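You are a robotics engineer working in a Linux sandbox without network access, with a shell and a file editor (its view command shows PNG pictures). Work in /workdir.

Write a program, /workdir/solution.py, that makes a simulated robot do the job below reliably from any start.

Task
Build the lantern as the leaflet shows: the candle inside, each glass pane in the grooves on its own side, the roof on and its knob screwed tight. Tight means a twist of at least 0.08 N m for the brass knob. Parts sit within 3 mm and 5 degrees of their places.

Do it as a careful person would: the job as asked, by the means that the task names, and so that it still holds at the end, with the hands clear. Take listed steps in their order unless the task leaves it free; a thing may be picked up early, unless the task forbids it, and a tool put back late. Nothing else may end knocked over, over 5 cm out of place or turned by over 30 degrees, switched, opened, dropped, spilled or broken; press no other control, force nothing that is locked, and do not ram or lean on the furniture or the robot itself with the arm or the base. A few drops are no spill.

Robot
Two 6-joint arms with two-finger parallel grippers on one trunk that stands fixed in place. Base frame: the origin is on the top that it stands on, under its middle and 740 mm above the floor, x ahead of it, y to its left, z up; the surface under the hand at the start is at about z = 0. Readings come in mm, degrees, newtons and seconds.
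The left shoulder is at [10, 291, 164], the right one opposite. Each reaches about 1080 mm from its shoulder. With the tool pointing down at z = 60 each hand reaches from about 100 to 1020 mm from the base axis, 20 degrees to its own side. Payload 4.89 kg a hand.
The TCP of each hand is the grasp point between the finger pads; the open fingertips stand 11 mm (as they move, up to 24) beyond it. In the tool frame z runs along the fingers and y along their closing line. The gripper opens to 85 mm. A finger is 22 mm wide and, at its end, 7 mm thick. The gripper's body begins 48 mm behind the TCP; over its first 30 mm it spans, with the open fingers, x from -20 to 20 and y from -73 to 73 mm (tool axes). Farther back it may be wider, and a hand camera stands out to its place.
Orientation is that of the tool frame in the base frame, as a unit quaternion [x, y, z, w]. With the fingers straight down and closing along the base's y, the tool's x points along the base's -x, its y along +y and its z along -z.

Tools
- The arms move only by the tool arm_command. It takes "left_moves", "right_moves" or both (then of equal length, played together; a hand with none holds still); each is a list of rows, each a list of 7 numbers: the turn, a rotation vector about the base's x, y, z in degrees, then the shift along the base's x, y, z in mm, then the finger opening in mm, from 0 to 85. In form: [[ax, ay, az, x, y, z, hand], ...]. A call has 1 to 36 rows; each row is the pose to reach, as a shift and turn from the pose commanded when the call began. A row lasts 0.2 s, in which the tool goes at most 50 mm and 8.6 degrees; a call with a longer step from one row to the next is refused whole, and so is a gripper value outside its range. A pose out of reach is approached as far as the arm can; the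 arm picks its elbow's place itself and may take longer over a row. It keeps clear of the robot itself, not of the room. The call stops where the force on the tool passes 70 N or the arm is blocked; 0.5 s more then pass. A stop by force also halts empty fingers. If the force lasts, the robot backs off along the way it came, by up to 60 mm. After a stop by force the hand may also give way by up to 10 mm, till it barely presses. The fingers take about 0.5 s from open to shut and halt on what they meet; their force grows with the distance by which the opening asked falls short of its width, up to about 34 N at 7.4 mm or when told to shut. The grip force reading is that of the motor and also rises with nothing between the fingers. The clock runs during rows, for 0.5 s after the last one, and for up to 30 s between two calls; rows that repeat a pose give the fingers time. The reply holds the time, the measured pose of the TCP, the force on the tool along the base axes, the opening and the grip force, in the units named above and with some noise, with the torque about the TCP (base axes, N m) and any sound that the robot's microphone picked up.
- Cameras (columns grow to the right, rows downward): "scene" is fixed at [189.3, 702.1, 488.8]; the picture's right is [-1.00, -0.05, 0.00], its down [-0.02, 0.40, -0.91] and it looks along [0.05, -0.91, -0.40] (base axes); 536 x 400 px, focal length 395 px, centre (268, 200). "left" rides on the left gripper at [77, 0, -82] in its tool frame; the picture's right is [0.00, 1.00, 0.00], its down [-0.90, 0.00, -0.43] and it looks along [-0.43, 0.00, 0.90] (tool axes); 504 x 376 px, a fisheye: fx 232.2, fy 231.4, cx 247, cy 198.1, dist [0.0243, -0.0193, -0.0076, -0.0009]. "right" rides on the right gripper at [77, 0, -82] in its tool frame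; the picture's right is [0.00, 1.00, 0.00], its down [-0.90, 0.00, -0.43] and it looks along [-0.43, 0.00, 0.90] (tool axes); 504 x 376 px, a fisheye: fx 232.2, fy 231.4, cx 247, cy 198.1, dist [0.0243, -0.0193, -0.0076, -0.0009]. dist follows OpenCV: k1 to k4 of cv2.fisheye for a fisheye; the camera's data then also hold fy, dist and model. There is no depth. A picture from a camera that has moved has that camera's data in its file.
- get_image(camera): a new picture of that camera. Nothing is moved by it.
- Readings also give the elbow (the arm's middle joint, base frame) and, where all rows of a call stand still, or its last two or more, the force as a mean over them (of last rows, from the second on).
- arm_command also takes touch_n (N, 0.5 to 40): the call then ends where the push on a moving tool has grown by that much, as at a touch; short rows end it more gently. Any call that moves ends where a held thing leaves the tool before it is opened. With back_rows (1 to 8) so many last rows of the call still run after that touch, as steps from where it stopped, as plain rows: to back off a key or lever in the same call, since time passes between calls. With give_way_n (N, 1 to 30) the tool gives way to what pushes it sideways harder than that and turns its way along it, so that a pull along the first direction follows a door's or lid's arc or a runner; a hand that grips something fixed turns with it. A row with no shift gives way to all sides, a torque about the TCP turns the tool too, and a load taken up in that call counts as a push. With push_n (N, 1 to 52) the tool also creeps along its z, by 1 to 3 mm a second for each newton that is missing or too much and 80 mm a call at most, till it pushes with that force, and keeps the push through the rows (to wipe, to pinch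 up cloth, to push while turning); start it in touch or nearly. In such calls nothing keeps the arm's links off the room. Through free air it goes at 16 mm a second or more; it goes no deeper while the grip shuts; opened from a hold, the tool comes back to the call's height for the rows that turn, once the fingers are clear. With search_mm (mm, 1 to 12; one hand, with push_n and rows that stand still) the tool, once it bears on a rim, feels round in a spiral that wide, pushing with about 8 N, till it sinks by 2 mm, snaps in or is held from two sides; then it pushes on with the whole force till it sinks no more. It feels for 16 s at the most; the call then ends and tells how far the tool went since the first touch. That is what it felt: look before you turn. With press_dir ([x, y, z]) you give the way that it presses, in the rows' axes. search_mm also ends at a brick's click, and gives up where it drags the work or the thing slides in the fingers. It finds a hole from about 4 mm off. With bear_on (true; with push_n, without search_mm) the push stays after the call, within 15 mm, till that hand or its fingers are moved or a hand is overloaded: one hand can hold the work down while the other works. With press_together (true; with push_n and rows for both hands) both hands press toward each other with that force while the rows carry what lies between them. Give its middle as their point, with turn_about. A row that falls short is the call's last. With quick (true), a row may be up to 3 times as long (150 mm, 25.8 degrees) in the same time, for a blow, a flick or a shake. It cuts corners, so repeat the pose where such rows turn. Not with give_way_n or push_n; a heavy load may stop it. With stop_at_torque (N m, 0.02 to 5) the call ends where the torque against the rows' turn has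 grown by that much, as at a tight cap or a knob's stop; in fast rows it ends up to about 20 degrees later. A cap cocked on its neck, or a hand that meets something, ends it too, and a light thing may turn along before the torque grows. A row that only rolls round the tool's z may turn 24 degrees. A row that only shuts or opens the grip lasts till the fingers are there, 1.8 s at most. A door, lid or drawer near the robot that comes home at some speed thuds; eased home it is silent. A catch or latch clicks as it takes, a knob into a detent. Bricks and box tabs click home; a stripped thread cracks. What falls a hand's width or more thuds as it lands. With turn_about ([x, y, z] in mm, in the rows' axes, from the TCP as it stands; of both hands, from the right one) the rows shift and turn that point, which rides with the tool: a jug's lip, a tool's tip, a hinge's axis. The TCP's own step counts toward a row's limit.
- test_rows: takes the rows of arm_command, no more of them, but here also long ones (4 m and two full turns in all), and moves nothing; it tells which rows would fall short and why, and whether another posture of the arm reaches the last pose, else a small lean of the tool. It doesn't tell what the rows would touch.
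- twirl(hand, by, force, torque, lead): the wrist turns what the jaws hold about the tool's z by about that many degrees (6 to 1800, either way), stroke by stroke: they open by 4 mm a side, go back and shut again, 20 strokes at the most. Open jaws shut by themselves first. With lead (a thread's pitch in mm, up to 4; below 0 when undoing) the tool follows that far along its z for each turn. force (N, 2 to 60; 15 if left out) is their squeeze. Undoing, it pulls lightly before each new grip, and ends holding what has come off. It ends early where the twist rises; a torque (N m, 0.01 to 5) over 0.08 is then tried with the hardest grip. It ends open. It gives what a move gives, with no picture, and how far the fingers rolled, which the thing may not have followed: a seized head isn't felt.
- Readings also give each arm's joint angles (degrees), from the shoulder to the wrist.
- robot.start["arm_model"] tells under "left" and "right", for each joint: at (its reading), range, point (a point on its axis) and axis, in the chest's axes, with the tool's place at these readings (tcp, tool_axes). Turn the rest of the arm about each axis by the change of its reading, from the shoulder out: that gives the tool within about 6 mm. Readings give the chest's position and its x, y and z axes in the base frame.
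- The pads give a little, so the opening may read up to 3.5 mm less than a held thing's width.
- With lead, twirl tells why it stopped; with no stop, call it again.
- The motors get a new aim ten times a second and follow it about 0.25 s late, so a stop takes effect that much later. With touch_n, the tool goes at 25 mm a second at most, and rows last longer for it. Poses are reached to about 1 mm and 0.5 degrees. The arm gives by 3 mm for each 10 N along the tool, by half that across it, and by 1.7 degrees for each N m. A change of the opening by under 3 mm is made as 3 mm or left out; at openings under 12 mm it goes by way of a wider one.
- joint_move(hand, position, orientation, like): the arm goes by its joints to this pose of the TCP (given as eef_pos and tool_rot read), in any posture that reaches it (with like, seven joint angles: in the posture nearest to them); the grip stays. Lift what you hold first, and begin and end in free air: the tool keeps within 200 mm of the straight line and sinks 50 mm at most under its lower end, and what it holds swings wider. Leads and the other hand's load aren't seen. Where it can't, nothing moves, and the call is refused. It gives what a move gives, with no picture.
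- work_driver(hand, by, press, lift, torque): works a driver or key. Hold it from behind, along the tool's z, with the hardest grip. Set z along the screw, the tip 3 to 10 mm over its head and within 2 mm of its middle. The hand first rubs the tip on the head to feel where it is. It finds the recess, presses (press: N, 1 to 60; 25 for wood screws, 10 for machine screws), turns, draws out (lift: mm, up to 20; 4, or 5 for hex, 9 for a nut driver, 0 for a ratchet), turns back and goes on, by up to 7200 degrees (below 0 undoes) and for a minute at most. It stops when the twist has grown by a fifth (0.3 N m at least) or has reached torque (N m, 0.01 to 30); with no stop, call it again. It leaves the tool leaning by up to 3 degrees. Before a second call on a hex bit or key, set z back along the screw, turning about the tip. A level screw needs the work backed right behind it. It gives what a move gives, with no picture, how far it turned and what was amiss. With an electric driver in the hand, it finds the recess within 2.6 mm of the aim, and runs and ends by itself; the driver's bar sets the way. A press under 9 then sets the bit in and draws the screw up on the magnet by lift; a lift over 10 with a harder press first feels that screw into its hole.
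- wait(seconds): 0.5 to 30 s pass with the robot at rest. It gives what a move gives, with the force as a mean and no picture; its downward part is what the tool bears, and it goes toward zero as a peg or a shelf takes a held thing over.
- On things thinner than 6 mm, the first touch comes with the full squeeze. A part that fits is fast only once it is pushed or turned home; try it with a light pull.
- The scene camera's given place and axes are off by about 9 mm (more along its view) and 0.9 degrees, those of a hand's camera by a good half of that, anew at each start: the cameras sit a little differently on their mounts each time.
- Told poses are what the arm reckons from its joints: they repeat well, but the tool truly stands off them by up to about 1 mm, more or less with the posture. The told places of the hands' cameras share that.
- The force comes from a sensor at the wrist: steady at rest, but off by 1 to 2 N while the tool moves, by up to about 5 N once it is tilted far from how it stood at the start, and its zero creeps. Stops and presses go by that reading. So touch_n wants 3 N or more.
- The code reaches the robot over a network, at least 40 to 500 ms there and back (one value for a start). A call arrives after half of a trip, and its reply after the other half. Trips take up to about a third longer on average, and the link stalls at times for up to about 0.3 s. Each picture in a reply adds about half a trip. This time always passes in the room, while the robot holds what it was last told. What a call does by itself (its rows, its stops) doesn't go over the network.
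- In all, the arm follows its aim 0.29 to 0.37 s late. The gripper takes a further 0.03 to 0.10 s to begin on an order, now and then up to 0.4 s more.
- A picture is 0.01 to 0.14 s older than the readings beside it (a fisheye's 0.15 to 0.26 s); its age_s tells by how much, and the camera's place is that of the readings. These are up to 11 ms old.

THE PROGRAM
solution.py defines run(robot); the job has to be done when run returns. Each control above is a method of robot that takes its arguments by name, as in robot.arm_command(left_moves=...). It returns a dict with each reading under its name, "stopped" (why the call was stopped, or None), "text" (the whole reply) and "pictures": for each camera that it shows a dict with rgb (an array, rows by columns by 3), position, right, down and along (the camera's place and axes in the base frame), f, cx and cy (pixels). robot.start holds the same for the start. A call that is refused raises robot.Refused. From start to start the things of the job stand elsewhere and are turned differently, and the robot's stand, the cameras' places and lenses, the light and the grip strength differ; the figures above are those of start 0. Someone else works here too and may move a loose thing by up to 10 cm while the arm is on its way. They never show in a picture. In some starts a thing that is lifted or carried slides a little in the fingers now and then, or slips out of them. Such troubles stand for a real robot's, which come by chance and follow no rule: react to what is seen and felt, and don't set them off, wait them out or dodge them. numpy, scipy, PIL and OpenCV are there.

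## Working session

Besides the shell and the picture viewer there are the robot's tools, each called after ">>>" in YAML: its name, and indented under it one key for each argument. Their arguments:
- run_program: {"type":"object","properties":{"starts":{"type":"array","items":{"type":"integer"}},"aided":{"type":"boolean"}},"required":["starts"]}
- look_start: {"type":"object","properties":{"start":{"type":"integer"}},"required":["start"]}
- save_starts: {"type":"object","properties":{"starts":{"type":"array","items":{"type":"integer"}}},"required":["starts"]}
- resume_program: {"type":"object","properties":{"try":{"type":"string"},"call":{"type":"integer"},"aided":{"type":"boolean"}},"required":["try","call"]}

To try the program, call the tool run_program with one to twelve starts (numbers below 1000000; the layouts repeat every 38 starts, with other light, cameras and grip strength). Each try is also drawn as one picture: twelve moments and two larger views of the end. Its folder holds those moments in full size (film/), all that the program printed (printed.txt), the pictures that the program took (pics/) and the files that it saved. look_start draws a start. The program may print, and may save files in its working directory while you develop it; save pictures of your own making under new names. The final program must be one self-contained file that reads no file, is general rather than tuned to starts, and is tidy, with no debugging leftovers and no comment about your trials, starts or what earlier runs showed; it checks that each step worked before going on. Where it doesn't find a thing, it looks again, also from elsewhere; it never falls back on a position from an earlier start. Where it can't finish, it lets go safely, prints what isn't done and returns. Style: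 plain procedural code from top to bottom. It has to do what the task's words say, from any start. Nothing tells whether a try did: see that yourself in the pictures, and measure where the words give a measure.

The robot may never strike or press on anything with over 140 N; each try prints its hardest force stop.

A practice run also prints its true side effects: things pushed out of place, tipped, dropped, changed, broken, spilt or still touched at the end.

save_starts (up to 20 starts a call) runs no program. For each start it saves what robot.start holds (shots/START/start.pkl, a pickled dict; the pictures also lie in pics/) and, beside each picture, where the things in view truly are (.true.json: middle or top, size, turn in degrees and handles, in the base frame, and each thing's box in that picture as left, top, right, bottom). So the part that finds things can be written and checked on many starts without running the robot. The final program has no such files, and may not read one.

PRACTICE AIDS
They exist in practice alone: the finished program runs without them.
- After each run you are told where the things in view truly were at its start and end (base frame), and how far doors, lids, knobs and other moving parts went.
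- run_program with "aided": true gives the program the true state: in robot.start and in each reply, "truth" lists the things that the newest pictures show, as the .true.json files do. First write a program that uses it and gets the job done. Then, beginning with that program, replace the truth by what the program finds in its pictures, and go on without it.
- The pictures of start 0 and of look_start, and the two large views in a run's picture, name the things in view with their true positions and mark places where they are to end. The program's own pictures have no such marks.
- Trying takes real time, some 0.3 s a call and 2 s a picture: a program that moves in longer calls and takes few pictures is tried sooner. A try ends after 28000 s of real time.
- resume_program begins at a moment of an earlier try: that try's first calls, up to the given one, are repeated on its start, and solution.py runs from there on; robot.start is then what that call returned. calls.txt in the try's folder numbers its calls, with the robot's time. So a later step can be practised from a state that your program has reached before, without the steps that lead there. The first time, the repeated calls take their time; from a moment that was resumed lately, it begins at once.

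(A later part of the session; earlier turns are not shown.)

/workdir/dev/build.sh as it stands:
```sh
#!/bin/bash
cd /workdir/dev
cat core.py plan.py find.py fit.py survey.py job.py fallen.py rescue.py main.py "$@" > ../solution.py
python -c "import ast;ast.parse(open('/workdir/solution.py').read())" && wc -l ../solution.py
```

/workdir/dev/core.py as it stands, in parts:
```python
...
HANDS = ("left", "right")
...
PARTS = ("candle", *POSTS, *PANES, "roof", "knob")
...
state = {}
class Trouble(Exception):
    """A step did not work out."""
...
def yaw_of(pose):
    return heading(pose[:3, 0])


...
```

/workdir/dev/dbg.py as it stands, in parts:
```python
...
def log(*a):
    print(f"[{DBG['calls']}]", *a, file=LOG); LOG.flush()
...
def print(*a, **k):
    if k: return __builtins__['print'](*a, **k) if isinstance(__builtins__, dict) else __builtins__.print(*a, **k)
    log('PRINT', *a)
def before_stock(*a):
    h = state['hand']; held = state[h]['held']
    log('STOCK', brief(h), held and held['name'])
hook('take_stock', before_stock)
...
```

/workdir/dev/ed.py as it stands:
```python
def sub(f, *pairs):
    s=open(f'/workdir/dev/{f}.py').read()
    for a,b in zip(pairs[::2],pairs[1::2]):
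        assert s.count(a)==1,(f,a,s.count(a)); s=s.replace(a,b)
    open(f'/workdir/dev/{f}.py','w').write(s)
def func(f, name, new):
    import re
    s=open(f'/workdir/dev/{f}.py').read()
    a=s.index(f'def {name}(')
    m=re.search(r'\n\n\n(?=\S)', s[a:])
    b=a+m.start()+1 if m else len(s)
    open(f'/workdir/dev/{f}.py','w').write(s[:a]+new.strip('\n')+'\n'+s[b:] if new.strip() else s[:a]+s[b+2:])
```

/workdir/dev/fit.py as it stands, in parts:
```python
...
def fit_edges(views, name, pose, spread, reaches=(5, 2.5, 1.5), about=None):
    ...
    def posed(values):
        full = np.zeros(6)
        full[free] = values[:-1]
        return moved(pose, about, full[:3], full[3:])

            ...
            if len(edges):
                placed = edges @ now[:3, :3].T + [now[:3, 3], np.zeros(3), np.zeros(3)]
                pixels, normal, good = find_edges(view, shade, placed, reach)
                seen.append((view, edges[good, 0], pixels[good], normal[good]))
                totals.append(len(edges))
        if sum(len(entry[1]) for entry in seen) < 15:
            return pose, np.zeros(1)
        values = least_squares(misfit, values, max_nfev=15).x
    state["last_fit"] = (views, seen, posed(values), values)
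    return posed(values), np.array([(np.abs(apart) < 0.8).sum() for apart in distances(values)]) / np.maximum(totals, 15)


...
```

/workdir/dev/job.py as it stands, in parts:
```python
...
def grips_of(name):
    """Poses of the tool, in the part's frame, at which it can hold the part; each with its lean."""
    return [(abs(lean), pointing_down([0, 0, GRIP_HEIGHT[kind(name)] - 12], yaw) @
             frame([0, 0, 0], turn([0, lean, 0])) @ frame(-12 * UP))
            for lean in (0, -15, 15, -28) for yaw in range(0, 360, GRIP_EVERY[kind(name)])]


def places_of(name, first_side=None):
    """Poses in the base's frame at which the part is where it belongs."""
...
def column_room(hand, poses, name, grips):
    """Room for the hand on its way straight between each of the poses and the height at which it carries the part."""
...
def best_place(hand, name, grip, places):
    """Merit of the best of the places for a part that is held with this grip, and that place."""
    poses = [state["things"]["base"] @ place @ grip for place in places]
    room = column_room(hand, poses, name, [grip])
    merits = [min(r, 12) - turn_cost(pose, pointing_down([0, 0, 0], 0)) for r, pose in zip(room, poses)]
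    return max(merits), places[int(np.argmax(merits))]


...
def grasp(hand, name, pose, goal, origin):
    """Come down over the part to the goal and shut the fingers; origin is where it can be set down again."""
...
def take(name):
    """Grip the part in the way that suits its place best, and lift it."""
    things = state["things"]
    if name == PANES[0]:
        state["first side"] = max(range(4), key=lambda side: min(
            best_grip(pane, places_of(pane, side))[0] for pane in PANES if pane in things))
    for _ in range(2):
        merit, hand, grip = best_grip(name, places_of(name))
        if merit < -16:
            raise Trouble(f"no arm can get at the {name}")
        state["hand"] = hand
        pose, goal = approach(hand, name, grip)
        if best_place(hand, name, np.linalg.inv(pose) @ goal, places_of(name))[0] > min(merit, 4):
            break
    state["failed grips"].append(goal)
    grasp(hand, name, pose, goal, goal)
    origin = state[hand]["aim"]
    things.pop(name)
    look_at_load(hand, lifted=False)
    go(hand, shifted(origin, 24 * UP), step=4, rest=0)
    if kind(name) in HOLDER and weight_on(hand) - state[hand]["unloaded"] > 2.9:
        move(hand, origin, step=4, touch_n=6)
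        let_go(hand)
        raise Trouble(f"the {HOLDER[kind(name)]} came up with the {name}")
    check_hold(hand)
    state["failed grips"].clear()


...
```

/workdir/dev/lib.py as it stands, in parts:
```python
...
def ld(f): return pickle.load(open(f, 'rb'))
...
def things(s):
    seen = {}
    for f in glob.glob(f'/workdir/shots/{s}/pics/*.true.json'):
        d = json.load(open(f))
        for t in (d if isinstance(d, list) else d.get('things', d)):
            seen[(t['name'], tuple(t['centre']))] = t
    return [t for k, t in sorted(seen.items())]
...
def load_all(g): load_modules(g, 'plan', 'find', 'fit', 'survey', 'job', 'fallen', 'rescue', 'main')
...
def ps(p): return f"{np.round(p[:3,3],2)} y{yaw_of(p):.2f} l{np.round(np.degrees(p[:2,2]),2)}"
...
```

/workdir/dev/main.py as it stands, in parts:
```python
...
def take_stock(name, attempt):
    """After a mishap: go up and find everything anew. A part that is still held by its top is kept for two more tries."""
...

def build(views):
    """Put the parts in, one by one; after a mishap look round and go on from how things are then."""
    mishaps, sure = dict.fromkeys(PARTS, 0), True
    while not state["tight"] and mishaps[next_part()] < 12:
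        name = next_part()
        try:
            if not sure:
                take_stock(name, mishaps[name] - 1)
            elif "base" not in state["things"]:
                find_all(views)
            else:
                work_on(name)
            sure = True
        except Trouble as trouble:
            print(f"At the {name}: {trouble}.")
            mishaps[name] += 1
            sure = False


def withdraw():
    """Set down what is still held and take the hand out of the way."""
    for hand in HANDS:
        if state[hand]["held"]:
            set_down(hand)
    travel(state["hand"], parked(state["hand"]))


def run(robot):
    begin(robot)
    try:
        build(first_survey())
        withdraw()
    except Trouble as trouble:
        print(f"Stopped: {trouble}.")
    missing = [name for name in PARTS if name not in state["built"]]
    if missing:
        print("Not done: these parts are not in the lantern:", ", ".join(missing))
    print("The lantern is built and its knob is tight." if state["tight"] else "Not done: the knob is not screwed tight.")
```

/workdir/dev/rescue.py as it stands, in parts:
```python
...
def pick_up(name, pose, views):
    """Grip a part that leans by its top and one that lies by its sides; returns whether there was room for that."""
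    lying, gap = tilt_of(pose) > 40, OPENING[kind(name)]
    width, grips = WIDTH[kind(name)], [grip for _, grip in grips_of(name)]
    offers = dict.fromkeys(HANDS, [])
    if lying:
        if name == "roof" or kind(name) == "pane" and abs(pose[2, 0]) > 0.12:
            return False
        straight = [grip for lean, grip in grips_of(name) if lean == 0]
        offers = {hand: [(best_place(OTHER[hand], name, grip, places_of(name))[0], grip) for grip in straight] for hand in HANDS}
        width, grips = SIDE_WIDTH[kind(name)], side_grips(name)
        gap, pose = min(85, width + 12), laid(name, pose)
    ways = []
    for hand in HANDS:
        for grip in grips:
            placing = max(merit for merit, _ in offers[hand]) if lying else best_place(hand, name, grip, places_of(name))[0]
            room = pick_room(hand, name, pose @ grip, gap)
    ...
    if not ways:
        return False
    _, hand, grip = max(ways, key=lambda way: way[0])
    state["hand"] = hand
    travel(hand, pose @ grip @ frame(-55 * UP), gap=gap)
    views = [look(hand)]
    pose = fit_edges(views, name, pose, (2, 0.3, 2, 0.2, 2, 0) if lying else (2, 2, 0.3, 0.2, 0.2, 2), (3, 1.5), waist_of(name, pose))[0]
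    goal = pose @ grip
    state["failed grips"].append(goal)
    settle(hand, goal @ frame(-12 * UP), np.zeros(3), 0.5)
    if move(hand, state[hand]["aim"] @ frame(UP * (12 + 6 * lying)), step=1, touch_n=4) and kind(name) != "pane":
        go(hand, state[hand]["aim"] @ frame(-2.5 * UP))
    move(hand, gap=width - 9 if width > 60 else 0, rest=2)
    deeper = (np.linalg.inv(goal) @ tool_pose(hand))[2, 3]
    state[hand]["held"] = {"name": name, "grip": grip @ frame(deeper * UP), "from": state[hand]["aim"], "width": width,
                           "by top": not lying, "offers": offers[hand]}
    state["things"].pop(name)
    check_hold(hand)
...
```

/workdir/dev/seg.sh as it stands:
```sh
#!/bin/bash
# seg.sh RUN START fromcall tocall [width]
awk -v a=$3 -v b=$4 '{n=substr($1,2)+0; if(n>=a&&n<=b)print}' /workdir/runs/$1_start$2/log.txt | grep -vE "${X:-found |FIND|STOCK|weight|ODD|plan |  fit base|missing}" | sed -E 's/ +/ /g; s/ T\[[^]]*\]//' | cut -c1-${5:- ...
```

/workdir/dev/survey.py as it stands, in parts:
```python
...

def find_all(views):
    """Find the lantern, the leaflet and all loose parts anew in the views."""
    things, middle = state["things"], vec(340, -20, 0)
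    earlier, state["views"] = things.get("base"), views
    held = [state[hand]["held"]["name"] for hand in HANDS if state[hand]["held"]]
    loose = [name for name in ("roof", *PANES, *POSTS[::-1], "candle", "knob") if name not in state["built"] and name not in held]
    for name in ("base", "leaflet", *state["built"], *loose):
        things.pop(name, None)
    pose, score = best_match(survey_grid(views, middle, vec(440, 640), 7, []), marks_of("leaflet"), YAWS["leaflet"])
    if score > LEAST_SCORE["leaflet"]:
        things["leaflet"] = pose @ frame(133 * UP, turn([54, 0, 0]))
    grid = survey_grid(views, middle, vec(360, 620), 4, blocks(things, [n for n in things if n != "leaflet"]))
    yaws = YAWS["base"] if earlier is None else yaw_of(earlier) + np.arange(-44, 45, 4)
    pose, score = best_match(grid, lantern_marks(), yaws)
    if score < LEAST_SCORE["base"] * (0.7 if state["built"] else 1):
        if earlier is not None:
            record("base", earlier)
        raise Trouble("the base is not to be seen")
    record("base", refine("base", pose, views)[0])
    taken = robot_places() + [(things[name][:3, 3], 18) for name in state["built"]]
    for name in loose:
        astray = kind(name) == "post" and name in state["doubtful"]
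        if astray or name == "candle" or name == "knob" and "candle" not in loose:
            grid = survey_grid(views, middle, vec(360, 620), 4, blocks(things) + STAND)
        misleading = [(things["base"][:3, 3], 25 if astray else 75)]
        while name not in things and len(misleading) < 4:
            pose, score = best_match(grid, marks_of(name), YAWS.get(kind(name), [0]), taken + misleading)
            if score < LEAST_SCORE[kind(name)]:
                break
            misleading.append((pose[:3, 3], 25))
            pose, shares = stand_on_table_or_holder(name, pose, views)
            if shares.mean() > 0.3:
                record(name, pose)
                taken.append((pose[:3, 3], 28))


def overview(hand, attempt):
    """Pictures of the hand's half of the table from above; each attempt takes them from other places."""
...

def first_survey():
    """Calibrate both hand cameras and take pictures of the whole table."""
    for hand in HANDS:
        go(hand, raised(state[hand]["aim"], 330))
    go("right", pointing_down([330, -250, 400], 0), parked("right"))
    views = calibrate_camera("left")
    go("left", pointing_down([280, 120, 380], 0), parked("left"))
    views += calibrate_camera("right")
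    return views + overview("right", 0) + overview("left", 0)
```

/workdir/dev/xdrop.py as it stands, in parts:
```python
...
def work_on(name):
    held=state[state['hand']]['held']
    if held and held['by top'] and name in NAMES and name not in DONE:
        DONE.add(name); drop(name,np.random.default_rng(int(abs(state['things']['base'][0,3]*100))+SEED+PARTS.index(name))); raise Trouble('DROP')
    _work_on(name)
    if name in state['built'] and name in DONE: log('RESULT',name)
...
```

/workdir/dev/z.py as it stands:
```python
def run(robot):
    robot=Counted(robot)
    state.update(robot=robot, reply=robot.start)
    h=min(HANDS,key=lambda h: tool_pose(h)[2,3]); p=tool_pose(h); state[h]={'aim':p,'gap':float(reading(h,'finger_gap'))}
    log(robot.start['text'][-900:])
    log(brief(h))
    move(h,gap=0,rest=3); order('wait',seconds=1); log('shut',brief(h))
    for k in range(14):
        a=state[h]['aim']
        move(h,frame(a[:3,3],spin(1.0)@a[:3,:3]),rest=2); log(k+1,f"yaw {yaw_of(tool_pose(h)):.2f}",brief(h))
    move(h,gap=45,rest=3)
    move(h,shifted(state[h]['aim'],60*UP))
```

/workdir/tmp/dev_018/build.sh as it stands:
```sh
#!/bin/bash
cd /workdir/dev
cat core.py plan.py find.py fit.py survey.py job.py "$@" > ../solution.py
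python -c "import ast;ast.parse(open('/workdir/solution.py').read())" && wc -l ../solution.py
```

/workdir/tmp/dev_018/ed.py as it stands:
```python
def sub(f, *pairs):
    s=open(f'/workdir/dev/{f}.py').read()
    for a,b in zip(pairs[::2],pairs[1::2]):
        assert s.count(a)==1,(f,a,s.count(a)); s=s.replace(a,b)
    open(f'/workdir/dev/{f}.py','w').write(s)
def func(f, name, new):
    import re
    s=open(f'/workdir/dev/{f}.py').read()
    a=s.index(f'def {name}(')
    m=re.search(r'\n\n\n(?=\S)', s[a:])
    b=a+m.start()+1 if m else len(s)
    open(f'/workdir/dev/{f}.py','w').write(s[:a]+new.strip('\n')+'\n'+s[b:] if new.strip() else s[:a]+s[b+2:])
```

>>> resume_program:
  try: "047_start123"
  call: 559
  aided: true

```text
start 123: the program ran to its end; ended at 1036 s after 18 calls; force stops 0; side effects: none; picture: runs/048_start123/film.png
truly, at the start (base frame, mm): lantern base middle [358.0, 46.0, 15.0], turned 107.0 degrees; grooved post middle [414.0, -137.0, 71.0], turned 72.0 degrees; grooved post middle [399.0, -182.0, 71.0], turned 162.0 degrees; grooved post middle [385.0, -228.0, 71.0], turned 72.0 degrees; grooved post middle [370.0, -274.0, 71.0], turned 162.0 degrees; battery candle middle [164.0, 77.0, 17.0], turned 48.0 degrees; glass pane middle [186.0, 179.0, 60.0], turned -101.0 degrees; glass pane middle [334.0, 316.0, 60.0], turned -97.0 degrees; glass pane middle [208.0, 290.0, 60.0], turned -101.0 degrees; glass pane middle [323.0, 203.0, 60.0], turned -97.0 degrees; copper roof middle [95.0, -164.0, 32.0], turned -151.0 degrees; brass knob middle [239.0, 20.0, 13.0], turned 85.0 degrees; lantern leaflet middle [609.0, 56.0, 133.0], turned -82.0 degrees; post holder middle [392.0, -205.0, 11.0], turned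 -108.0 degrees; pane holder middle [329.0, 260.0, 10.0], turned -97.0 degrees; pane holder middle [195.0, 235.0, 10.0], turned -101.0 degrees
truly, at the end (base frame, mm): lantern base middle [358.0, 46.0, 15.0], turned 108.0 degrees; grooved post middle [387.0, 102.0, 69.0], turned -162.0 degrees; grooved post middle [415.0, 17.0, 69.0], turned 108.0 degrees; grooved post middle [329.0, -10.0, 69.0], turned 18.0 degrees; grooved post middle [302.0, 75.0, 69.0], turned -72.0 degrees; battery candle middle [359.0, 45.0, 39.0], turned 68.0 degrees; glass pane middle [372.0, 3.0, 76.0], turned 18.0 degrees; glass pane middle [401.0, 60.0, 76.0], turned 108.0 degrees; glass pane middle [344.0, 89.0, 76.0], turned -162.0 degrees; glass pane middle [315.0, 32.0, 76.0], turned 108.0 degrees; copper roof middle [358.0, 46.0, 157.0], turned -71.0 degrees; brass knob middle [358.0, 46.0, 191.0], turned 123.0 degrees; lantern leaflet middle [609.0, 56.0, 133.0], turned -82.0 degrees; pane holder middle [327.0, 260.0, 10.0], turned -97.0 degrees; pane holder middle [198.0, 234.0, 10.0], turned -101.0 degrees; post holder middle [391.0, -205.0, 11.0], turned -107.0 degrees
```

```bash
cd /workdir; cut -c1-200 runs/048_start123/log.txt | grep -v "head pan"
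```

```text
[0] time_s: 1011.9
left_eef_pos: [189.4, 170.0, 639.8]
left_tool_rot: [0.0, 1.0, -0.002, 0.001]
left_wrist_force: [0.0, -0.7, 0.3]
left_mean force: [0.02, -0.56, 0.34]
left_ft_torque: [0.1, 0.02, 0.01]
left_finger_gap: 58.2
left_gripper_force: 0.0
left_joint angles: [34.1, -13.6, 0.0, 52.6, 39.2, 89.9, 34.1]
left_elbow: [-27.0, 470.2, 577.0]
right_eef_pos: [357.5, 46.5, 203.3]
right_tool_rot: [0.326, 0.945, 0.001, 0.002]
right_wrist_force: [0.3, -0.3, -1.7]
right_mean force: [0.44, -0.4, -1.39]
right_ft_torque: [0.04, 0.03, 0.01]
right_finger_gap: 38.7
right_gripper_force: 0.1
right_joint angles: [43.5, 9.3, 0.0, 101.3, 110.9, 90.1, 81.6]
right_elbow: [105.1, -366.9, 583.1]
chest position: [-0.1, -0.2, 163.8]
chest axes: [[1.0, 0.0, 0.0], [0.0, 1.0, 0.0], [0.0, 0.0, 1.0]]
fingers rolled: 327.0
strokes: 4
stopped: the twist at the wrist rose to the torque asked for
[0] r t1011.9 p[357.5, 46.5, 203.3] F[0.3, -0.3, -1.7] T[0.04, 0.03, 0.01] gap 38.7
[2] shut r t1015.3 p[357.5, 46.4, 203.5] F[0.7, -0.8, -0.2] T[0.1, 0.1, 0.02] gap 25.6
[3] 1 yaw 142.80 r t1016.5 p[357.5, 46.4, 203.5] F[0.6, -1.2, -0.6] T[0.14, 0.1, -0.08] gap 25.6
[4] 2 yaw 143.64 r t1017.8 p[357.5, 46.4, 203.5] F[-0.1, -0.4, -0.5] T[0.05, -0.02, -0.12] gap 25.6
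[5] 3 yaw 144.83 r t1019.1 p[357.5, 46.4, 203.6] F[-0.7, 0.5, -0.5] T[-0.08, -0.09, -0.1] gap 25.6
[6] 4 yaw 145.56 r t1020.4 p[357.4, 46.4, 203.6] F[0.2, 0.4, -0.4] T[-0.08, 0.04, -0.11] gap 25.6
[7] 5 yaw 146.65 r t1021.6 p[357.4, 46.4, 203.6] F[0.5, 0.7, -0.6] T[-0.12, 0.07, -0.1] gap 25.6
[8] 6 yaw 147.73 r t1022.9 p[357.4, 46.4, 203.6] F[0.9, 0.6, -1.0] T[-0.1, 0.12, -0.11] gap 25.6
[9] 7 yaw 148.42 r t1024.2 p[357.4, 46.4, 203.6] F[0.4, 0.2, -0.8] T[-0.05, 0.05, -0.07] gap 25.6
[10] 8 yaw 149.62 r t1025.5 p[357.4, 46.4, 203.6] F[-0.5, 0.3, -1.0] T[-0.05, -0.08, -0.1] gap 25.6
[11] 9 yaw 150.82 r t1026.7 p[357.4, 46.4, 203.6] F[0.0, 0.6, -0.9] T[-0.11, -0.02, -0.09] gap 25.6
[12] 10 yaw 151.62 r t1028.0 p[357.4, 46.4, 203.6] F[-0.5, 0.8, -0.5] T[-0.13, -0.08, -0.09] gap 25.6
[13] 11 yaw 152.82 r t1029.3 p[357.4, 46.4, 203.6] F[-0.2, 0.5, -0.7] T[-0.08, -0.04, -0.08] gap 25.6
[14] 12 yaw 153.76 r t1030.6 p[357.4, 46.4, 203.6] F[0.6, 0.1, -0.8] T[-0.02, 0.07, -0.06] gap 25.6
[15] 13 yaw 154.82 r t1031.9 p[357.4, 46.4, 203.6] F[1.0, -0.5, -0.5] T[0.06, 0.12, -0.07] gap 25.6
[16] 14 yaw 155.76 r t1033.1 p[357.4, 46.4, 203.6] F[0.7, -1.1, -0.7] T[0.13, 0.1, -0.05] gap 25.6
```

```bash
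cd /workdir; sed -i 's/spin(1.0)/spin(-1.5)/; s/range(14)/range(16)/; /text/d' dev/z.py; dev/build.sh dbg.py z.py
```

```text
1922 ../solution.py
```

>>> resume_program:
  try: "047_start123"
  call: 559
  aided: true

```text
start 123: the program ran to its end; ended at 1039 s after 20 calls; force stops 0; side effects: none; picture: runs/049_start123/film.png
truly, at the start (base frame, mm): lantern base middle [358.0, 46.0, 15.0], turned 107.0 degrees; grooved post middle [414.0, -137.0, 71.0], turned 72.0 degrees; grooved post middle [399.0, -182.0, 71.0], turned 162.0 degrees; grooved post middle [385.0, -228.0, 71.0], turned 72.0 degrees; grooved post middle [370.0, -274.0, 71.0], turned 162.0 degrees; battery candle middle [164.0, 77.0, 17.0], turned 48.0 degrees; glass pane middle [186.0, 179.0, 60.0], turned -101.0 degrees; glass pane middle [334.0, 316.0, 60.0], turned -97.0 degrees; glass pane middle [208.0, 290.0, 60.0], turned -101.0 degrees; glass pane middle [323.0, 203.0, 60.0], turned -97.0 degrees; copper roof middle [95.0, -164.0, 32.0], turned -151.0 degrees; brass knob middle [239.0, 20.0, 13.0], turned 85.0 degrees; lantern leaflet middle [609.0, 56.0, 133.0], turned -82.0 degrees; post holder middle [392.0, -205.0, 11.0], turned -108.0 degrees; pane holder middle [329.0, 260.0, 10.0], turned -97.0 degrees; pane holder middle [195.0, 235.0, 10.0], turned -101.0 degrees
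truly, at the end (base frame, mm): lantern base middle [358.0, 46.0, 15.0], turned 107.0 degrees; grooved post middle [302.0, 76.0, 69.0], turned -74.0 degrees; glass pane middle [345.0, 89.0, 76.0], turned -163.0 degrees; glass pane middle [315.0, 33.0, 76.0], turned 106.0 degrees; copper roof middle [358.0, 46.0, 157.0], turned -74.0 degrees; brass knob middle [358.0, 46.0, 191.0], turned 101.0 degrees; lantern leaflet middle [609.0, 56.0, 133.0], turned -82.0 degrees; pane holder middle [327.0, 260.0, 10.0], turned -97.0 degrees; pane holder middle [198.0, 234.0, 10.0], turned -101.0 degrees; post holder middle [391.0, -205.0, 11.0], turned -107.0 degrees
```

```bash
cd /workdir; cut -c1-200 runs/049_start123/log.txt | grep -v "head pan"
```

```text
[0] r t1011.9 p[357.5, 46.5, 203.3] F[0.3, -0.3, -1.7] T[0.04, 0.03, 0.01] gap 38.7
[2] shut r t1015.3 p[357.5, 46.4, 203.5] F[0.7, -0.8, -0.2] T[0.1, 0.1, 0.02] gap 25.6
[3] 1 yaw 140.48 r t1016.5 p[357.5, 46.4, 203.5] F[0.7, -0.7, -0.4] T[0.09, 0.09, 0.06] gap 25.6
[4] 2 yaw 139.14 r t1017.8 p[357.5, 46.5, 203.5] F[-0.6, 0.2, -0.3] T[-0.05, -0.1, 0.11] gap 25.6
[5] 3 yaw 137.69 r t1019.1 p[357.5, 46.5, 203.5] F[-0.4, 0.1, -0.8] T[-0.03, -0.06, 0.13] gap 25.6
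[6] 4 yaw 136.10 r t1020.4 p[357.5, 46.5, 203.5] F[0.5, 0.5, -0.5] T[-0.09, 0.06, 0.14] gap 25.6
[7] 5 yaw 134.61 r t1021.6 p[357.5, 46.5, 203.5] F[0.7, 0.7, -1.0] T[-0.11, 0.08, 0.14] gap 25.6
[8] 6 yaw 133.33 r t1022.9 p[357.5, 46.6, 203.5] F[0.8, 0.7, -0.8] T[-0.12, 0.09, 0.13] gap 25.6
[9] 7 yaw 131.43 r t1024.2 p[357.5, 46.6, 203.5] F[0.6, -0.1, -0.4] T[0.0, 0.07, 0.15] gap 25.6
[10] 8 yaw 130.20 r t1025.5 p[357.5, 46.6, 203.5] F[-0.5, 0.3, -1.0] T[-0.05, -0.09, 0.14] gap 25.6
[11] 9 yaw 128.66 r t1026.7 p[357.5, 46.6, 203.5] F[0.0, 0.0, -1.2] T[-0.03, -0.02, 0.16] gap 25.6
[12] 10 yaw 127.28 r t1028.0 p[357.4, 46.7, 203.5] F[-0.2, 0.0, -0.4] T[-0.01, -0.04, 0.14] gap 25.6
[13] 11 yaw 125.74 r t1029.3 p[357.4, 46.7, 203.5] F[0.4, -0.4, -0.3] T[0.04, 0.04, 0.18] gap 25.6
[14] 12 yaw 124.31 r t1030.6 p[357.4, 46.8, 203.5] F[0.6, -0.3, -1.0] T[0.04, 0.06, 0.17] gap 25.6
[15] 13 yaw 122.77 r t1031.9 p[357.4, 46.8, 203.5] F[0.7, -0.7, -0.8] T[0.1, 0.07, 0.19] gap 25.6
[16] 14 yaw 121.33 r t1033.1 p[357.4, 46.8, 203.5] F[0.6, -0.9, -0.6] T[0.12, 0.08, 0.18] gap 25.6
[17] 15 yaw 119.59 r t1034.4 p[357.4, 46.9, 203.5] F[-0.1, 0.1, -0.9] T[-0.02, -0.02, 0.17] gap 25.6
[18] 16 yaw 118.31 r t1035.7 p[357.4, 46.9, 203.5] F[0.3, -0.1, -1.1] T[0.02, 0.02, 0.15] gap 25.6
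```

```bash
cd /workdir; X="found |FIND|weight|ODD|  fit base|missing|head pan" dev/seg.sh 047 125 318 400 200; echo; X="found |FIND|weight|ODD|missing|head pan" dev/seg.sh 047 128 240 320 200
```

```text
[321] ends yellow v58 d[0.7 1.2] pitch -0.2 | err [-0. 0.5 1. ] yaw 0.1 tilt 0
[321] fit yellow v[58] s0 q[0.43] d[-0. 0.54 0. ] r[ 0.12 0. -0.07] [218.44 126.77 162.95] y-38.01 l[-0.23 0.03] | err [0.2 0.8 1. ] yaw -0.0 tilt 0
[325] ends yellow v59 d[0.1 0.4] pitch -0.0 | err [0.1 1. 1.8] yaw 0.0 tilt 0
[325] fit yellow v[59] s0 q[0.71] d[-0. 0.39 -0. ] r[ 0.03 -0. -0.15] [190.56 187.26 163.75] y-38.14 l[-0.23 0.02] | err [0.3 1.3 1.8] yaw -0.1 tilt 0
[325] fit post 3 v[59] s0.3 q[1.] d[0.04 0.05 0. ] r[-0.06 0.07 -0.15] [233.79 170.41 4. ] y141.75 l[-0.09 -0. ] | err [-0.3 0.4 -0. ] yaw -0.3 tilt 0
[325] fit post 4 v[59] s0.3 q[0.76] d[-0.02 -0.11 0. ] r[-0.07 0.02 0.36] [162.96 226.05 4. ] y-127.75 l[ 0.04 -0.06] | err [ 0. 1. -0.] yaw 0.3 tilt 0
[336] peck yellow off [-0.3 0.8] -> above 1.9 l t690.6 p[198.1, 197.8, 116.5] F[-0.4, -0.1, 1.0] gap 2.7
[342] shows yellow True 0.6274509803921569
[342] TAKE green cpu 71
[342] plan green 5.6 left lean 15
[342] PRINT At the green: no free way for the left arm.
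[342] STOCK l t699.7 p[237.3, 249.1, 187.8] F[0.2, -0.3, 0.0] gap 20.0 None
[377] TAKE green cpu 87
[377] plan green 5.3 right lean 15
[381] fit green v[69] s2 q[0.96] d[-0.06 -0.01 -0. ] r[0. 0. 0.02] [271.78 432.4 5.98] y91.40 l[1.28 0.01] | err [-0. -0.6 -0. ] yaw -0.6 tilt 2
[385] fit green v[69, 70] s4 q[0.91 0.74] d[-0.19 0.24 -0. ] r[0.31 0. 0.04] [271.55 432.21 5.98] y91.44 l[1.59 0.02] | err [ 0. -0.8 -0. ] yaw -0.6 tilt 2
[385] fit green v[69, 70] s4 q[0.91 0.75] d[-0.16 -3.64 0. ] r[ 0.37 -0. 0.03] [271.42 432.24 5.98] y91.42 l[1.66 0.02] | err [-0. -0.7 -0. ] yaw -0.6 tilt 2
[385] fit green v[69, 70] s4 q[0.89 0.75] d[-0.19 4.15 -0. ] r[0.26 0. 0.07] [271.63 432.21 5.98] y91.47 l[1.55 0.02] | err [ 0.1 -0.8 -0. ] yaw -0.5 tilt 2
[385] fit green v[69, 70] s4 q[0.9 0.75] d[-0.17 0.23 -0. ] r[ 0.3 0. -5.91] [271.57 432.2 5.98] y91.49 l[1.58 0.04] | err [ 0.1 -0.8 -0. ] yaw -0.5 tilt 2
[385] fit green v[69, 70] s4 q[0.9 0.75] d[-0.19 0.22 0. ] r[ 0.3 -0. 6.02] [271.55 432.23 5.98] y91.41 l[1.59 0.01] | err [ 0. -0.8 -0. ] yaw -0.6 tilt 2
[385] fit green v[69, 70] s2 q[0.91 0.75] d[-0.02 -0.08 0. ] r[-0.04 -0. 0.02] [271.5 432.22 5.98] y91.44 l[1.61 0.02] | err [ 0. -0.8 -0. ] yaw -0.6 tilt 2
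[391] ends green v71 d[-1.3 -0. ] pitch 0.0 | err [-1.1 0.5 -0.1] yaw -0.5 tilt 0
[391] fit green v[71] s0 q[0.46] d[ 0. -0.26 0. ] r[ 0.13 -0. -0.52] [274.06 433.49 5.94] y90.93 l[0.25 0.03] | err [-0.7 0.5 -0.1] yaw -1.1 tilt 0
[393] PUT right grip [-4.14 0.44 93.35] y0.56 l[14.76 0. ]
[397] ends green v72 d[0.4 0.4] pitch -0.0 | err [-0.9 -0.3 0.1] yaw -0.9 tilt 0
[397] fit green v[72] s0 q[0.78] d[ 0. -0.05 0. ] r[-0.02 -0. -0.2 ] [204.06 207.62 162.06] y-128.09 l[-0.01 0.15] | err [-0.9 -0.2 0.1] yaw -1.1 tilt 0

[241] ends post 4 v45 d[-0.4 -0. ] pitch 0.0 | err [-0.7 0.6 0. ] yaw 0.3 tilt 0
[241] fit post 4 v[45] s0 q[0.88] d[-0.65 0. 0. ] r[ 0. 0.11 -0.06] [ 422.96 -190.78 6. ] y163.21 l[-0.15 0.23] | err [-0.2 0.5 0. ] yaw 0.2 tilt 0
[243] PUT left grip [ 0.44 0.5 110.1 ] y-89.94 l[ 0.11 -0.02]
[247] ends post 4 v46 d[0.1 0.4] pitch 0.0 | err [0.1 0.2 0.2] yaw -0.2 tilt 0
[247] fit post 4 v[46] s0 q[0.95] d[-0.06 -0. -0. ] r[-0. 0.07 -0.03] [237.1 6.86 162.2 ] y-178.24 l[0.03 0.27] | err [0.1 0.2 0.2] yaw -0.2 tilt 0
[247] fit base v[46] s4 q[0.87] d[-0.02 -0.25 0. ] r[0. 0. 0.17] [234.82 66.55 0. ] y2.28 l[0. 0.] | err [-0.2 -0.4 -0. ] yaw 0.3 tilt 0
[251] ends post 4 v47 d[0. 0.] pitch 0.0 | err [ 0.4 0.7 -0.1] yaw 0.2 tilt 0
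[251] fit post 4 v[47] s0 q[0.91] d[ 0.03 -0. 0. ] r[ 0. 0. -0.03] [263.33 112.45 86.9 ] y-177.83 l[0.05 0.22] | err [ 0.4 0.7 -0.1] yaw 0.2 tilt 0
[251] fit base v[47] s1.0 q[0.89] d[0.4 0.21 0. ] r[ 0. 0. -0.43] [235.21 66.78 0. ] y1.85 l[0. 0.] | err [ 0.2 -0.2 -0. ] yaw -0.1 tilt 0
[257] peck post 4 off [ 0.4 -0.7] -> above 0.4 l t389.3 p[278.0, 113.6, 114.1] F[-0.2, -0.4, 1.4] gap 16.0
[262] fit post 4 v[48] s2 q[0.87] d[ 0.32 -0.36 0. ] r[0. 0. 0.16] [278.4 113.56 4. ] y-177.99 l[0. 0.] | err [ 0.4 0.6 -0. ] yaw 0.0 tilt 0
[262] shows post 4 True False
[262] TAKE red cpu 64
[262] plan yellow 11.9 left lean 0
[262] plan green -10.1 right lean 15
[262] plan blue 11.9 left lean 0
[262] plan yellow 11.9 left lean 0
[262] plan green -10.1 right lean 15
[262] plan blue 11.9 left lean 0
[262] plan yellow 11.9 left lean 0
[262] plan green -10.1 right lean 15
[262] plan blue 11.9 left lean 0
[262] plan yellow 11.9 left lean 0
[262] plan green -10.1 right lean 15
[262] plan blue 11.9 left lean 0
[266] fit red v[49] s2 q[0.87] d[ 0.03 -0.26 0. ] r[-0.14 -0. -0.01] [227.05 304.93 5.9 ] y105.70 l[0.62 0.16] | err [ 0.6 0.1 -0.1] yaw -0.3 tilt 2
[270] fit red v[49, 50] s4 q[0.77 0.84] d[-0.16 -0.37 0. ] r[-0.05 0. -0.13] [227.45 304.88 5.89] y105.57 l[0.57 0.15] | err [ 1. 0. -0.1] yaw -0.4 tilt 2
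[270] fit red v[49, 50] s4 q[0.77 0.49] d[-0.2 -2.33 0. ] r[ 1.02 0. -0.17] [225.49 304.29 5.92] y105.53 l[1.61 0.44] | err [ 0. -0.3 -0.1] yaw -0.5 tilt 2
[270] fit red v[49, 50] s4 q[0.76 0.84] d[-0.12 3.63 0. ] r[-0.05 0. -0.14] [227.44 304.92 5.89] y105.56 l[0.57 0.15] | err [ 1. 0.1 -0.1] yaw -0.4 tilt 2
[270] fit red v[49, 50] s4 q[0.74 0.85] d[ 1.08 -0.42 -0. ] r[-0.02 -0. -6.01] [227.04 306.1 5.89] y105.69 l[0.61 0.16] | err [ 0.6 1.2 -0.1] yaw -0.3 tilt 2
[270] fit red v[49, 50] s4 q[0.76 0.84] d[-0.14 -0.4 -0. ] r[-0.06 0. 5.84] [227.47 304.86 5.89] y105.54 l[0.57 0.15] | err [ 1. 0. -0.1] yaw -0.5 tilt 2
[270] fit red v[49, 50] s2 q[0.76 0.84] d[-0.01 -0.01 0. ] r[-0. 0. 0.] [227.46 304.87 5.89] y105.57 l[0.57 0.15] | err [ 1. 0. -0.1] yaw -0.4 tilt 2
[273] PRINT At the red: the left arm stopped: it fell short.
[273] STOCK l t409.1 p[228.5, 305.2, 106.6] F[0.0, -0.2, 0.2] gap 24.5 None
[308] TAKE red cpu 82
[308] plan yellow 9.3 left lean 0
[308] plan green -8.3 right lean 15
[308] plan blue 11.3 right lean 0
[308] plan yellow 9.3 left lean 0
[308] plan green -8.3 right lean 15
[308] plan blue 11.3 right lean 0
[308] plan yellow 9.3 left lean 0
[308] plan green -8.3 right lean 15
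[308] plan blue 11.3 right lean 0
[308] plan yellow 9.3 left lean 0
[308] plan green -8.3 right lean 15
[308] plan blue 11.3 right lean 0
[312] fit red v[59] s2 q[0.77] d[-0. 0.03 0. ] r[0.02 0. 0.02] [223.64 304.06 6. ] y106.80 l[2.83 0.89] | err [-0.7 -0.1 -0.1] yaw 0.8 tilt 2
[316] fit red v[59, 60] s4 q[0.68 0.55] d[ 0.05 -0.19 -0. ] r[-0.37 0. -0.71] [223.81 304.16 5.99] y106.09 l[2.47 0.78] | err [-0.9 -0.1 -0.1] yaw 0.1 tilt 2
[316] fit red v[59, 60] s4 q[0.67 0.62] d[ 0.04 -4.01 -0. ] r[-0.27 0. -0.69] [223.63 304.09 6. ] y106.11 l[2.57 0.81] | err [-1. -0.1 -0.1] yaw 0.1 tilt 2
[316] fit red v[59, 60] s4 q[0.63 0.85] d[ 0.55 -0.92 0. ] r[-2.94 0. -0.69] [228.17 306.01 5.75] y106.11 l[0.01 0.05] | err [ 1.2 1.1 -0.3] yaw 0.1 tilt 2
[316] fit red v[59, 60] s4 q[0.65 0.62] d[ 0.08 -0.08 -0. ] r[-0.32 -0. -6.64] [223.68 304.16 6. ] y106.16 l[2.53 0.78] | err [-0.9 -0.1 -0.1] yaw 0.2 tilt 2
[316] fit red v[59, 60] s4 q[0.69 0.57] d[ 0.03 -0.16 -0. ] r[-0.36 0. 5.24] [223.78 304.12 5.99] y106.04 l[2.48 0.8 ] | err [-0.9 -0.1 -0.1] yaw 0.0 tilt 2
[316] fit red v[59, 60] s2 q[0.6 0.85] d[ 0.04 -0.15 0. ] r[-0.09 0. 0.01] [228.3 306.09 5.75] y106.12 l[-0.08 0.03] | err [ 1.2 1.1 -0.3] yaw 0.1 tilt 2
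```

```bash
cd /workdir
grep -h "\] cal " runs/04[07]_start*/log.txt runs/02[78]_start*/log.txt | awk '{print $NF}' | sort -n | tr '\n' ' '; echo; grep -h "found .* score" runs/04[07]_start*/log.txt | awk '{n=$3; if($3=="post"){s=$6;q=$9}else{s=$5;q=$8}; if(!(n in m)||s<m[n])m[n]=s} END{for(k in m)print k,m[k]}'; grep -h "peck" runs/04[07]_start*/log.txt | awk '{print $3}' | sort | uniq -c; grep -h "plan .* " runs/04[07]_start*/log.txt | awk '{ if($3=="post") print $5; else print $4}' | sort -n | head -20 | tr '\n' ' '
```

```text
293 299 386 406 413 420 457 468 477 547 547 551 551 621 635 639 646 661 670 675 688 712 712 723 728 733 773 781 792 808 818 826 837 853 857 877 898 908 930 955 965 972 977 982 984 1003 1008 1008 1020 1026 1032 1036 1041 1065 1076 1080 1091 1092 1092 1100 1110 1121 1126 1127 1154 1155 1157 1181 1195 1198 1205 1209 1243 1246 1246 1253 1274 1274 1308 1308 1322 1324 1351 1368 1412 1414 1431 1433 1495 1530 1549 1608 
base 0.40
red 0.34
yellow 0.50
candle 0.55
knob 0.47
roof 0.55
post 0.55
blue 0.47
green 0.36
     24 blue
     26 candle
     27 green
     23 knob
    101 post
     25 red
     24 roof
     24 yellow
-14.1 -14.1 -14.1 -14.1 -10.4 -10.1 -10.1 -10.1 -10.1 -9.9 -8.3 -8.3 -8.3 -8.3 -6.9 -4.6 -3.9 -2.6 -2.6 -2.6 
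```

```bash
cd /workdir; for n in base roof red green knob candle post; do echo -n "$n: "; grep -H "found $n.* score" runs/04[07]_start*/log.txt runs/02[78]_start*/log.txt | sed -E 's#runs/([0-9]+)_start([0-9]+)/log.txt:\[([0-9]+)\].*score ([0-9.]+).*#\4 \1_\2@\3#' | sort -n | uniq | head -7 | tr '\n' ';'; echo; done; grep -h "missing \[.\+\]" runs/04[07]_start*/log.txt runs/02[78]_start*/log.txt | head -20;  grep -H "plan .* -1[0-9]\.[0-9] " runs/04[07]_start*/log.txt runs/02[78]_start*/log.txt | cut -c1-70 | uniq | head
```

```text
base: 0.39 027_56@588;0.40 047_122@455;0.42 027_62@502;0.42 040_118@538;0.46 040_118@465;0.47 027_63@445;0.50 027_62@407;
roof: 0.55 040_112@402;0.58 028_101@470;0.58 047_125@457;0.61 027_56@544;0.61 040_115@633;0.62 028_104@400;0.63 047_123@464;
red: 0.26 027_68@374;0.30 027_70@384;0.30 027_70@421;0.33 027_70@421;0.34 027_70@458;0.34 047_123@111;0.35 027_70@384;
green: 0.30 027_71@68;0.31 027_71@68;0.32 027_69@68;0.36 047_133@68;0.38 028_90@68;0.41 047_125@68;0.42 040_120@68;
knob: 0.47 040_121@462;0.49 027_70@347;0.55 040_112@433;0.55 040_112@68;0.56 040_117@824;0.56 047_123@68;0.58 028_101@111;
candle: 0.55 040_112@72;0.56 047_123@72;0.58 028_101@115;0.62 028_104@72;0.63 047_123@115;0.64 027_71@72;0.65 027_59@72;
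post: 0.55 040_112@108;0.55 040_112@147;0.55 040_112@185;0.55 040_112@220;0.58 028_101@152;0.58 028_101@184;0.58 028_101@221;
[385] missing ['post 4']
[452] missing ['roof', 'leaflet']
[273] missing ['post 4']
[459] missing ['green']
[445] missing ['roof', 'leaflet']
[530] missing ['roof', 'leaflet']
[374] missing ['red']
[347] missing ['red']
[384] missing ['red']
[421] missing ['red']
[458] missing ['red']
[68] missing ['green']
[461] missing ['green']
[516] missing ['green', 'leaflet']
[567] missing ['green']
[622] missing ['green']
[666] missing ['green']
runs/040_start113/log.txt:[412]   plan roof -10.4 right lean 28
runs/040_start116/log.txt:[248]   plan green -14.1 right lean 15
runs/047_start128/log.txt:[262]   plan green -10.1 right lean 15
runs/027_start71/log.txt:[365]   plan green -15.7 right lean 28
runs/028_start75/log.txt:[396]   plan roof -10.5 right lean 28
runs/028_start90/log.txt:[251]   plan green -10.6 right lean 15
```

```bash
cd /workdir/dev; cat feas2.py; cat > t.py <<'EOF'
from lib import *
load_all(globals())
import re
for run,name in (('040_start116','green'),('047_start128','green'),('027_start71','green'),('040_start113','roof'),('028_start90','green')):
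    L=open(f'/workdir/runs/{run}/log.txt').read()
    n=re.findall(rf'\[(\d+)\] TAKE {name}',L)[0]
    state.clear(); state.update(ld(f'/workdir/runs/{run}/state{n}.pkl')); state.setdefault('doubtful',set())
    print(run,name,ps(state['things'][name]))
    rows=[]
    for hand in HANDS:
        grips=grips_of(name); poses=[state['things'][name]@g for _,g in grips]
        rooms=column_room(hand,poses,name,[g for _,g in grips])
        for (lean,g),p,r in zip(grips,poses,rooms):
            rows.append((round(min(r,12)-0.4*lean+min(0,best_place(hand,name,g,places_of(name))[0]-10),1),hand,lean,round(r,1),round(best_place(hand,name,g,places_of(name))[0],1),round(yaw_of(p))))
    for r in sorted(rows)[::-1][:4]: print('   ',r)
EOF
PYTHONPATH=.:$PYTHONPATH python t.py | sed 's/np.float64//g'
```

```text
from lib import *
load_all(globals())
def world(s):
    T = things(s); W = state['things']={}
    for t in T:
        c, y = vec(*t['centre']), t['yaw']; n = t['name']
        if n == 'lantern base': W['base'] = standing(at_height(c, 0), y)
        if n == 'battery candle': W['candle'] = standing(at_height(c, 0), y)
        if n == 'brass knob': W['knob'] = standing(at_height(c, 0), y)
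        if n == 'copper roof': W['roof'] = standing(at_height(c, 0), y)
        if n == 'post holder':
            R = standing(at_height(c, 0), y)
            for i in range(4): record(f'post {i+1}', standing(apply(R, vec(-72 + 48 * i, 0, 6)), y + 180 + 90 * (i % 2)))
        if n == 'lantern leaflet': W['leaflet'] = standing(c, y) @ frame([0, 0, 0], turn([54, 0, 0]))
    H = sorted([t for t in T if t['name'] == 'pane holder'], key=lambda t: t['centre'][0])
    for i, (t, names) in enumerate(zip(H, (('green', 'red'), ('yellow', 'blue')))):
        R = standing(at_height(t['centre'], 0), t['yaw'])
        for n, x in zip(names, (-57, 57)): record(n, standing(apply(R, vec(x, 0, 6)), t['yaw']))
    return W
if __name__=='__main__':
  for s in range(38):
    state.update({'built':{},'failed grips':[]})
    for h in HANDS: state[h] = {'shoulder': vec(60, 420 * SIDE[h], 164),'aim':parked(h),'held':None}
    W=world(s); out=[]
    for name in PARTS:
        if name not in W: out.append(name+'?'); continue
        if name==PANES[0] or 'first side' not in state and name in PANES:
            state["first side"] = max(range(4), key=lambda side: min(best_grip(p, places_of(p, side))[0] for p in PANES if p in W))
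        m,h,g=best_grip(name,places_of(name)); pl=best_place(h,name,g,places_of(name))[1]
        if m<3: out.append(f'{name}:{m:.0f}{h[0]}{lean_of(g):.0f}')
        state['built'][name]=pl; record('base',W['base'])
    print(s,out)
040_start116 green [189.37 368.66   6.  ] y76.79 l[ 0.93 -0.23]
    ((-8.6), 'right', 28, (2.6), 12.0, -104)
    ((-11.4), 'right', 15, (-5.4), 12.0, -103)
    ((-11.9), 'right', 0, (-11.9), 12.0, 77)
    ((-11.9), 'right', 0, (-11.9), 12.0, -103)
047_start128 green [193.82 411.33   6.  ] y105.29 l[1.57 0.42]
    ((-1.8), 'right', 28, (9.4), 12.0, -76)
    ((-7.5), 'right', 15, (-1.5), 12.0, 105)
    ((-7.5), 'right', 15, (-1.5), 12.0, -75)
    ((-12.2), 'left', 28, (-1.0), 12.0, -76)
027_start71 green [191.91 409.79   6.  ] y98.08 l[-0.05 -0.01]
    ((-13.1), 'right', 28, (-1.9), 11.5, -82)
    ((-17.9), 'right', 15, (-11.9), 11.5, 98)
    ((-17.9), 'right', 15, (-11.9), 11.5, -82)
    ((-21.0), 'right', 0, (-21.0), 11.5, 98)
040_start113 roof [  91.63 -248.07    0.  ] y61.40 l[0. 0.]
    ((-8.1), 'right', 28, (3.1), 11.7, 151)
    ((-21.1), 'right', 15, (-15.1), 11.7, 151)
    ((-21.1), 'right', 15, (-15.1), 11.7, -29)
    ((-26.4), 'right', 28, (-15.2), 11.7, 61)
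028_start90 green [194.72 413.13   6.  ] y105.39 l[1.22 0.26]
    ((-2.2), 'right', 28, (9.0), 12.0, -75)
    ((-8.0), 'right', 15, (-2.0), 12.0, 105)
    ((-8.0), 'right', 15, (-2.0), 12.0, -75)
    ((-12.5), 'left', 28, (-1.3), 12.0, -75)
```

```bash
cd /workdir/dev; cat > tmp_edit.py <<'EOF'
from ed import *
sub('survey', '''    """Find the lantern, the leaflet and all loose parts anew in the views."""''',
 '''    """Find the lantern, the leaflet and all loose parts anew in the views; returns whether the lantern was seen."""''',
 '''        raise Trouble("the base is not to be seen")
''', '''        return False
''',
 '''                taken.append((pose[:3, 3], 28))
''', '''                taken.append((pose[:3, 3], 28))
    return True
''',
 '''    """Calibrate both hand cameras and take pictures of the whole table."""''',
 '''    """Calibrate both hand cameras and find everything on the table, looking from more places while a part is missing."""''',
 '''    return views + overview("right", 0) + overview("left", 0)
''', '''    for attempt in range(3):
        views += overview("right", attempt) + overview("left", attempt)
        if find_all(views) and all(name in state["things"] for name in PARTS):
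            break
    if "base" not in state["things"]:
        raise Trouble("the base is not to be seen")
''')
sub('main', '''    find_all(views)


def next_part''', '''    if not find_all(views):
        raise Trouble("the base is not to be seen")


def next_part''',
 'def build(views):', 'def build():',
 '''            if not sure:
                take_stock(name, mishaps[name] - 1)
            elif "base" not in state["things"]:
                find_all(views)
            else:
                work_on(name)
''', '''            if sure:
                work_on(name)
            else:
                take_stock(name, mishaps[name] - 1)
''',
 '''        except Trouble as trouble:
            print(f"At the''', '''        except Exception as trouble:
            print(f"At the''',
 '''        build(first_survey())
        withdraw()
    except Trouble as trouble:''', '''        first_survey()
        build()
        withdraw()
    except Exception as trouble:''')
sub('job', '''        if merit < -16:
            raise Trouble(f"no arm can get at the {name}")
        state["hand"] = hand
''', '''        if merit < -22 - 4 * len(state["failed grips"]):
            raise Trouble(f"no arm can get at the {name}")
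        state["hand"] = hand
        state["failed grips"].append(things[name] @ grip)
''', '''    state["failed grips"].append(goal)
    grasp(''', '''    grasp(''')
sub('fit', '''    state["last_fit"] = (views, seen, posed(values), values)
''', '')
sub('dbg', '''    log('PRINT', *a)
''', '''    log('PRINT', *a)
    import sys
    if sys.exc_info()[0] not in (None, Trouble): log('Error', traceback.format_exc())
''')
EOF
python tmp_edit.py; ./build.sh dbg.py
```

```text
1918 ../solution.py
```

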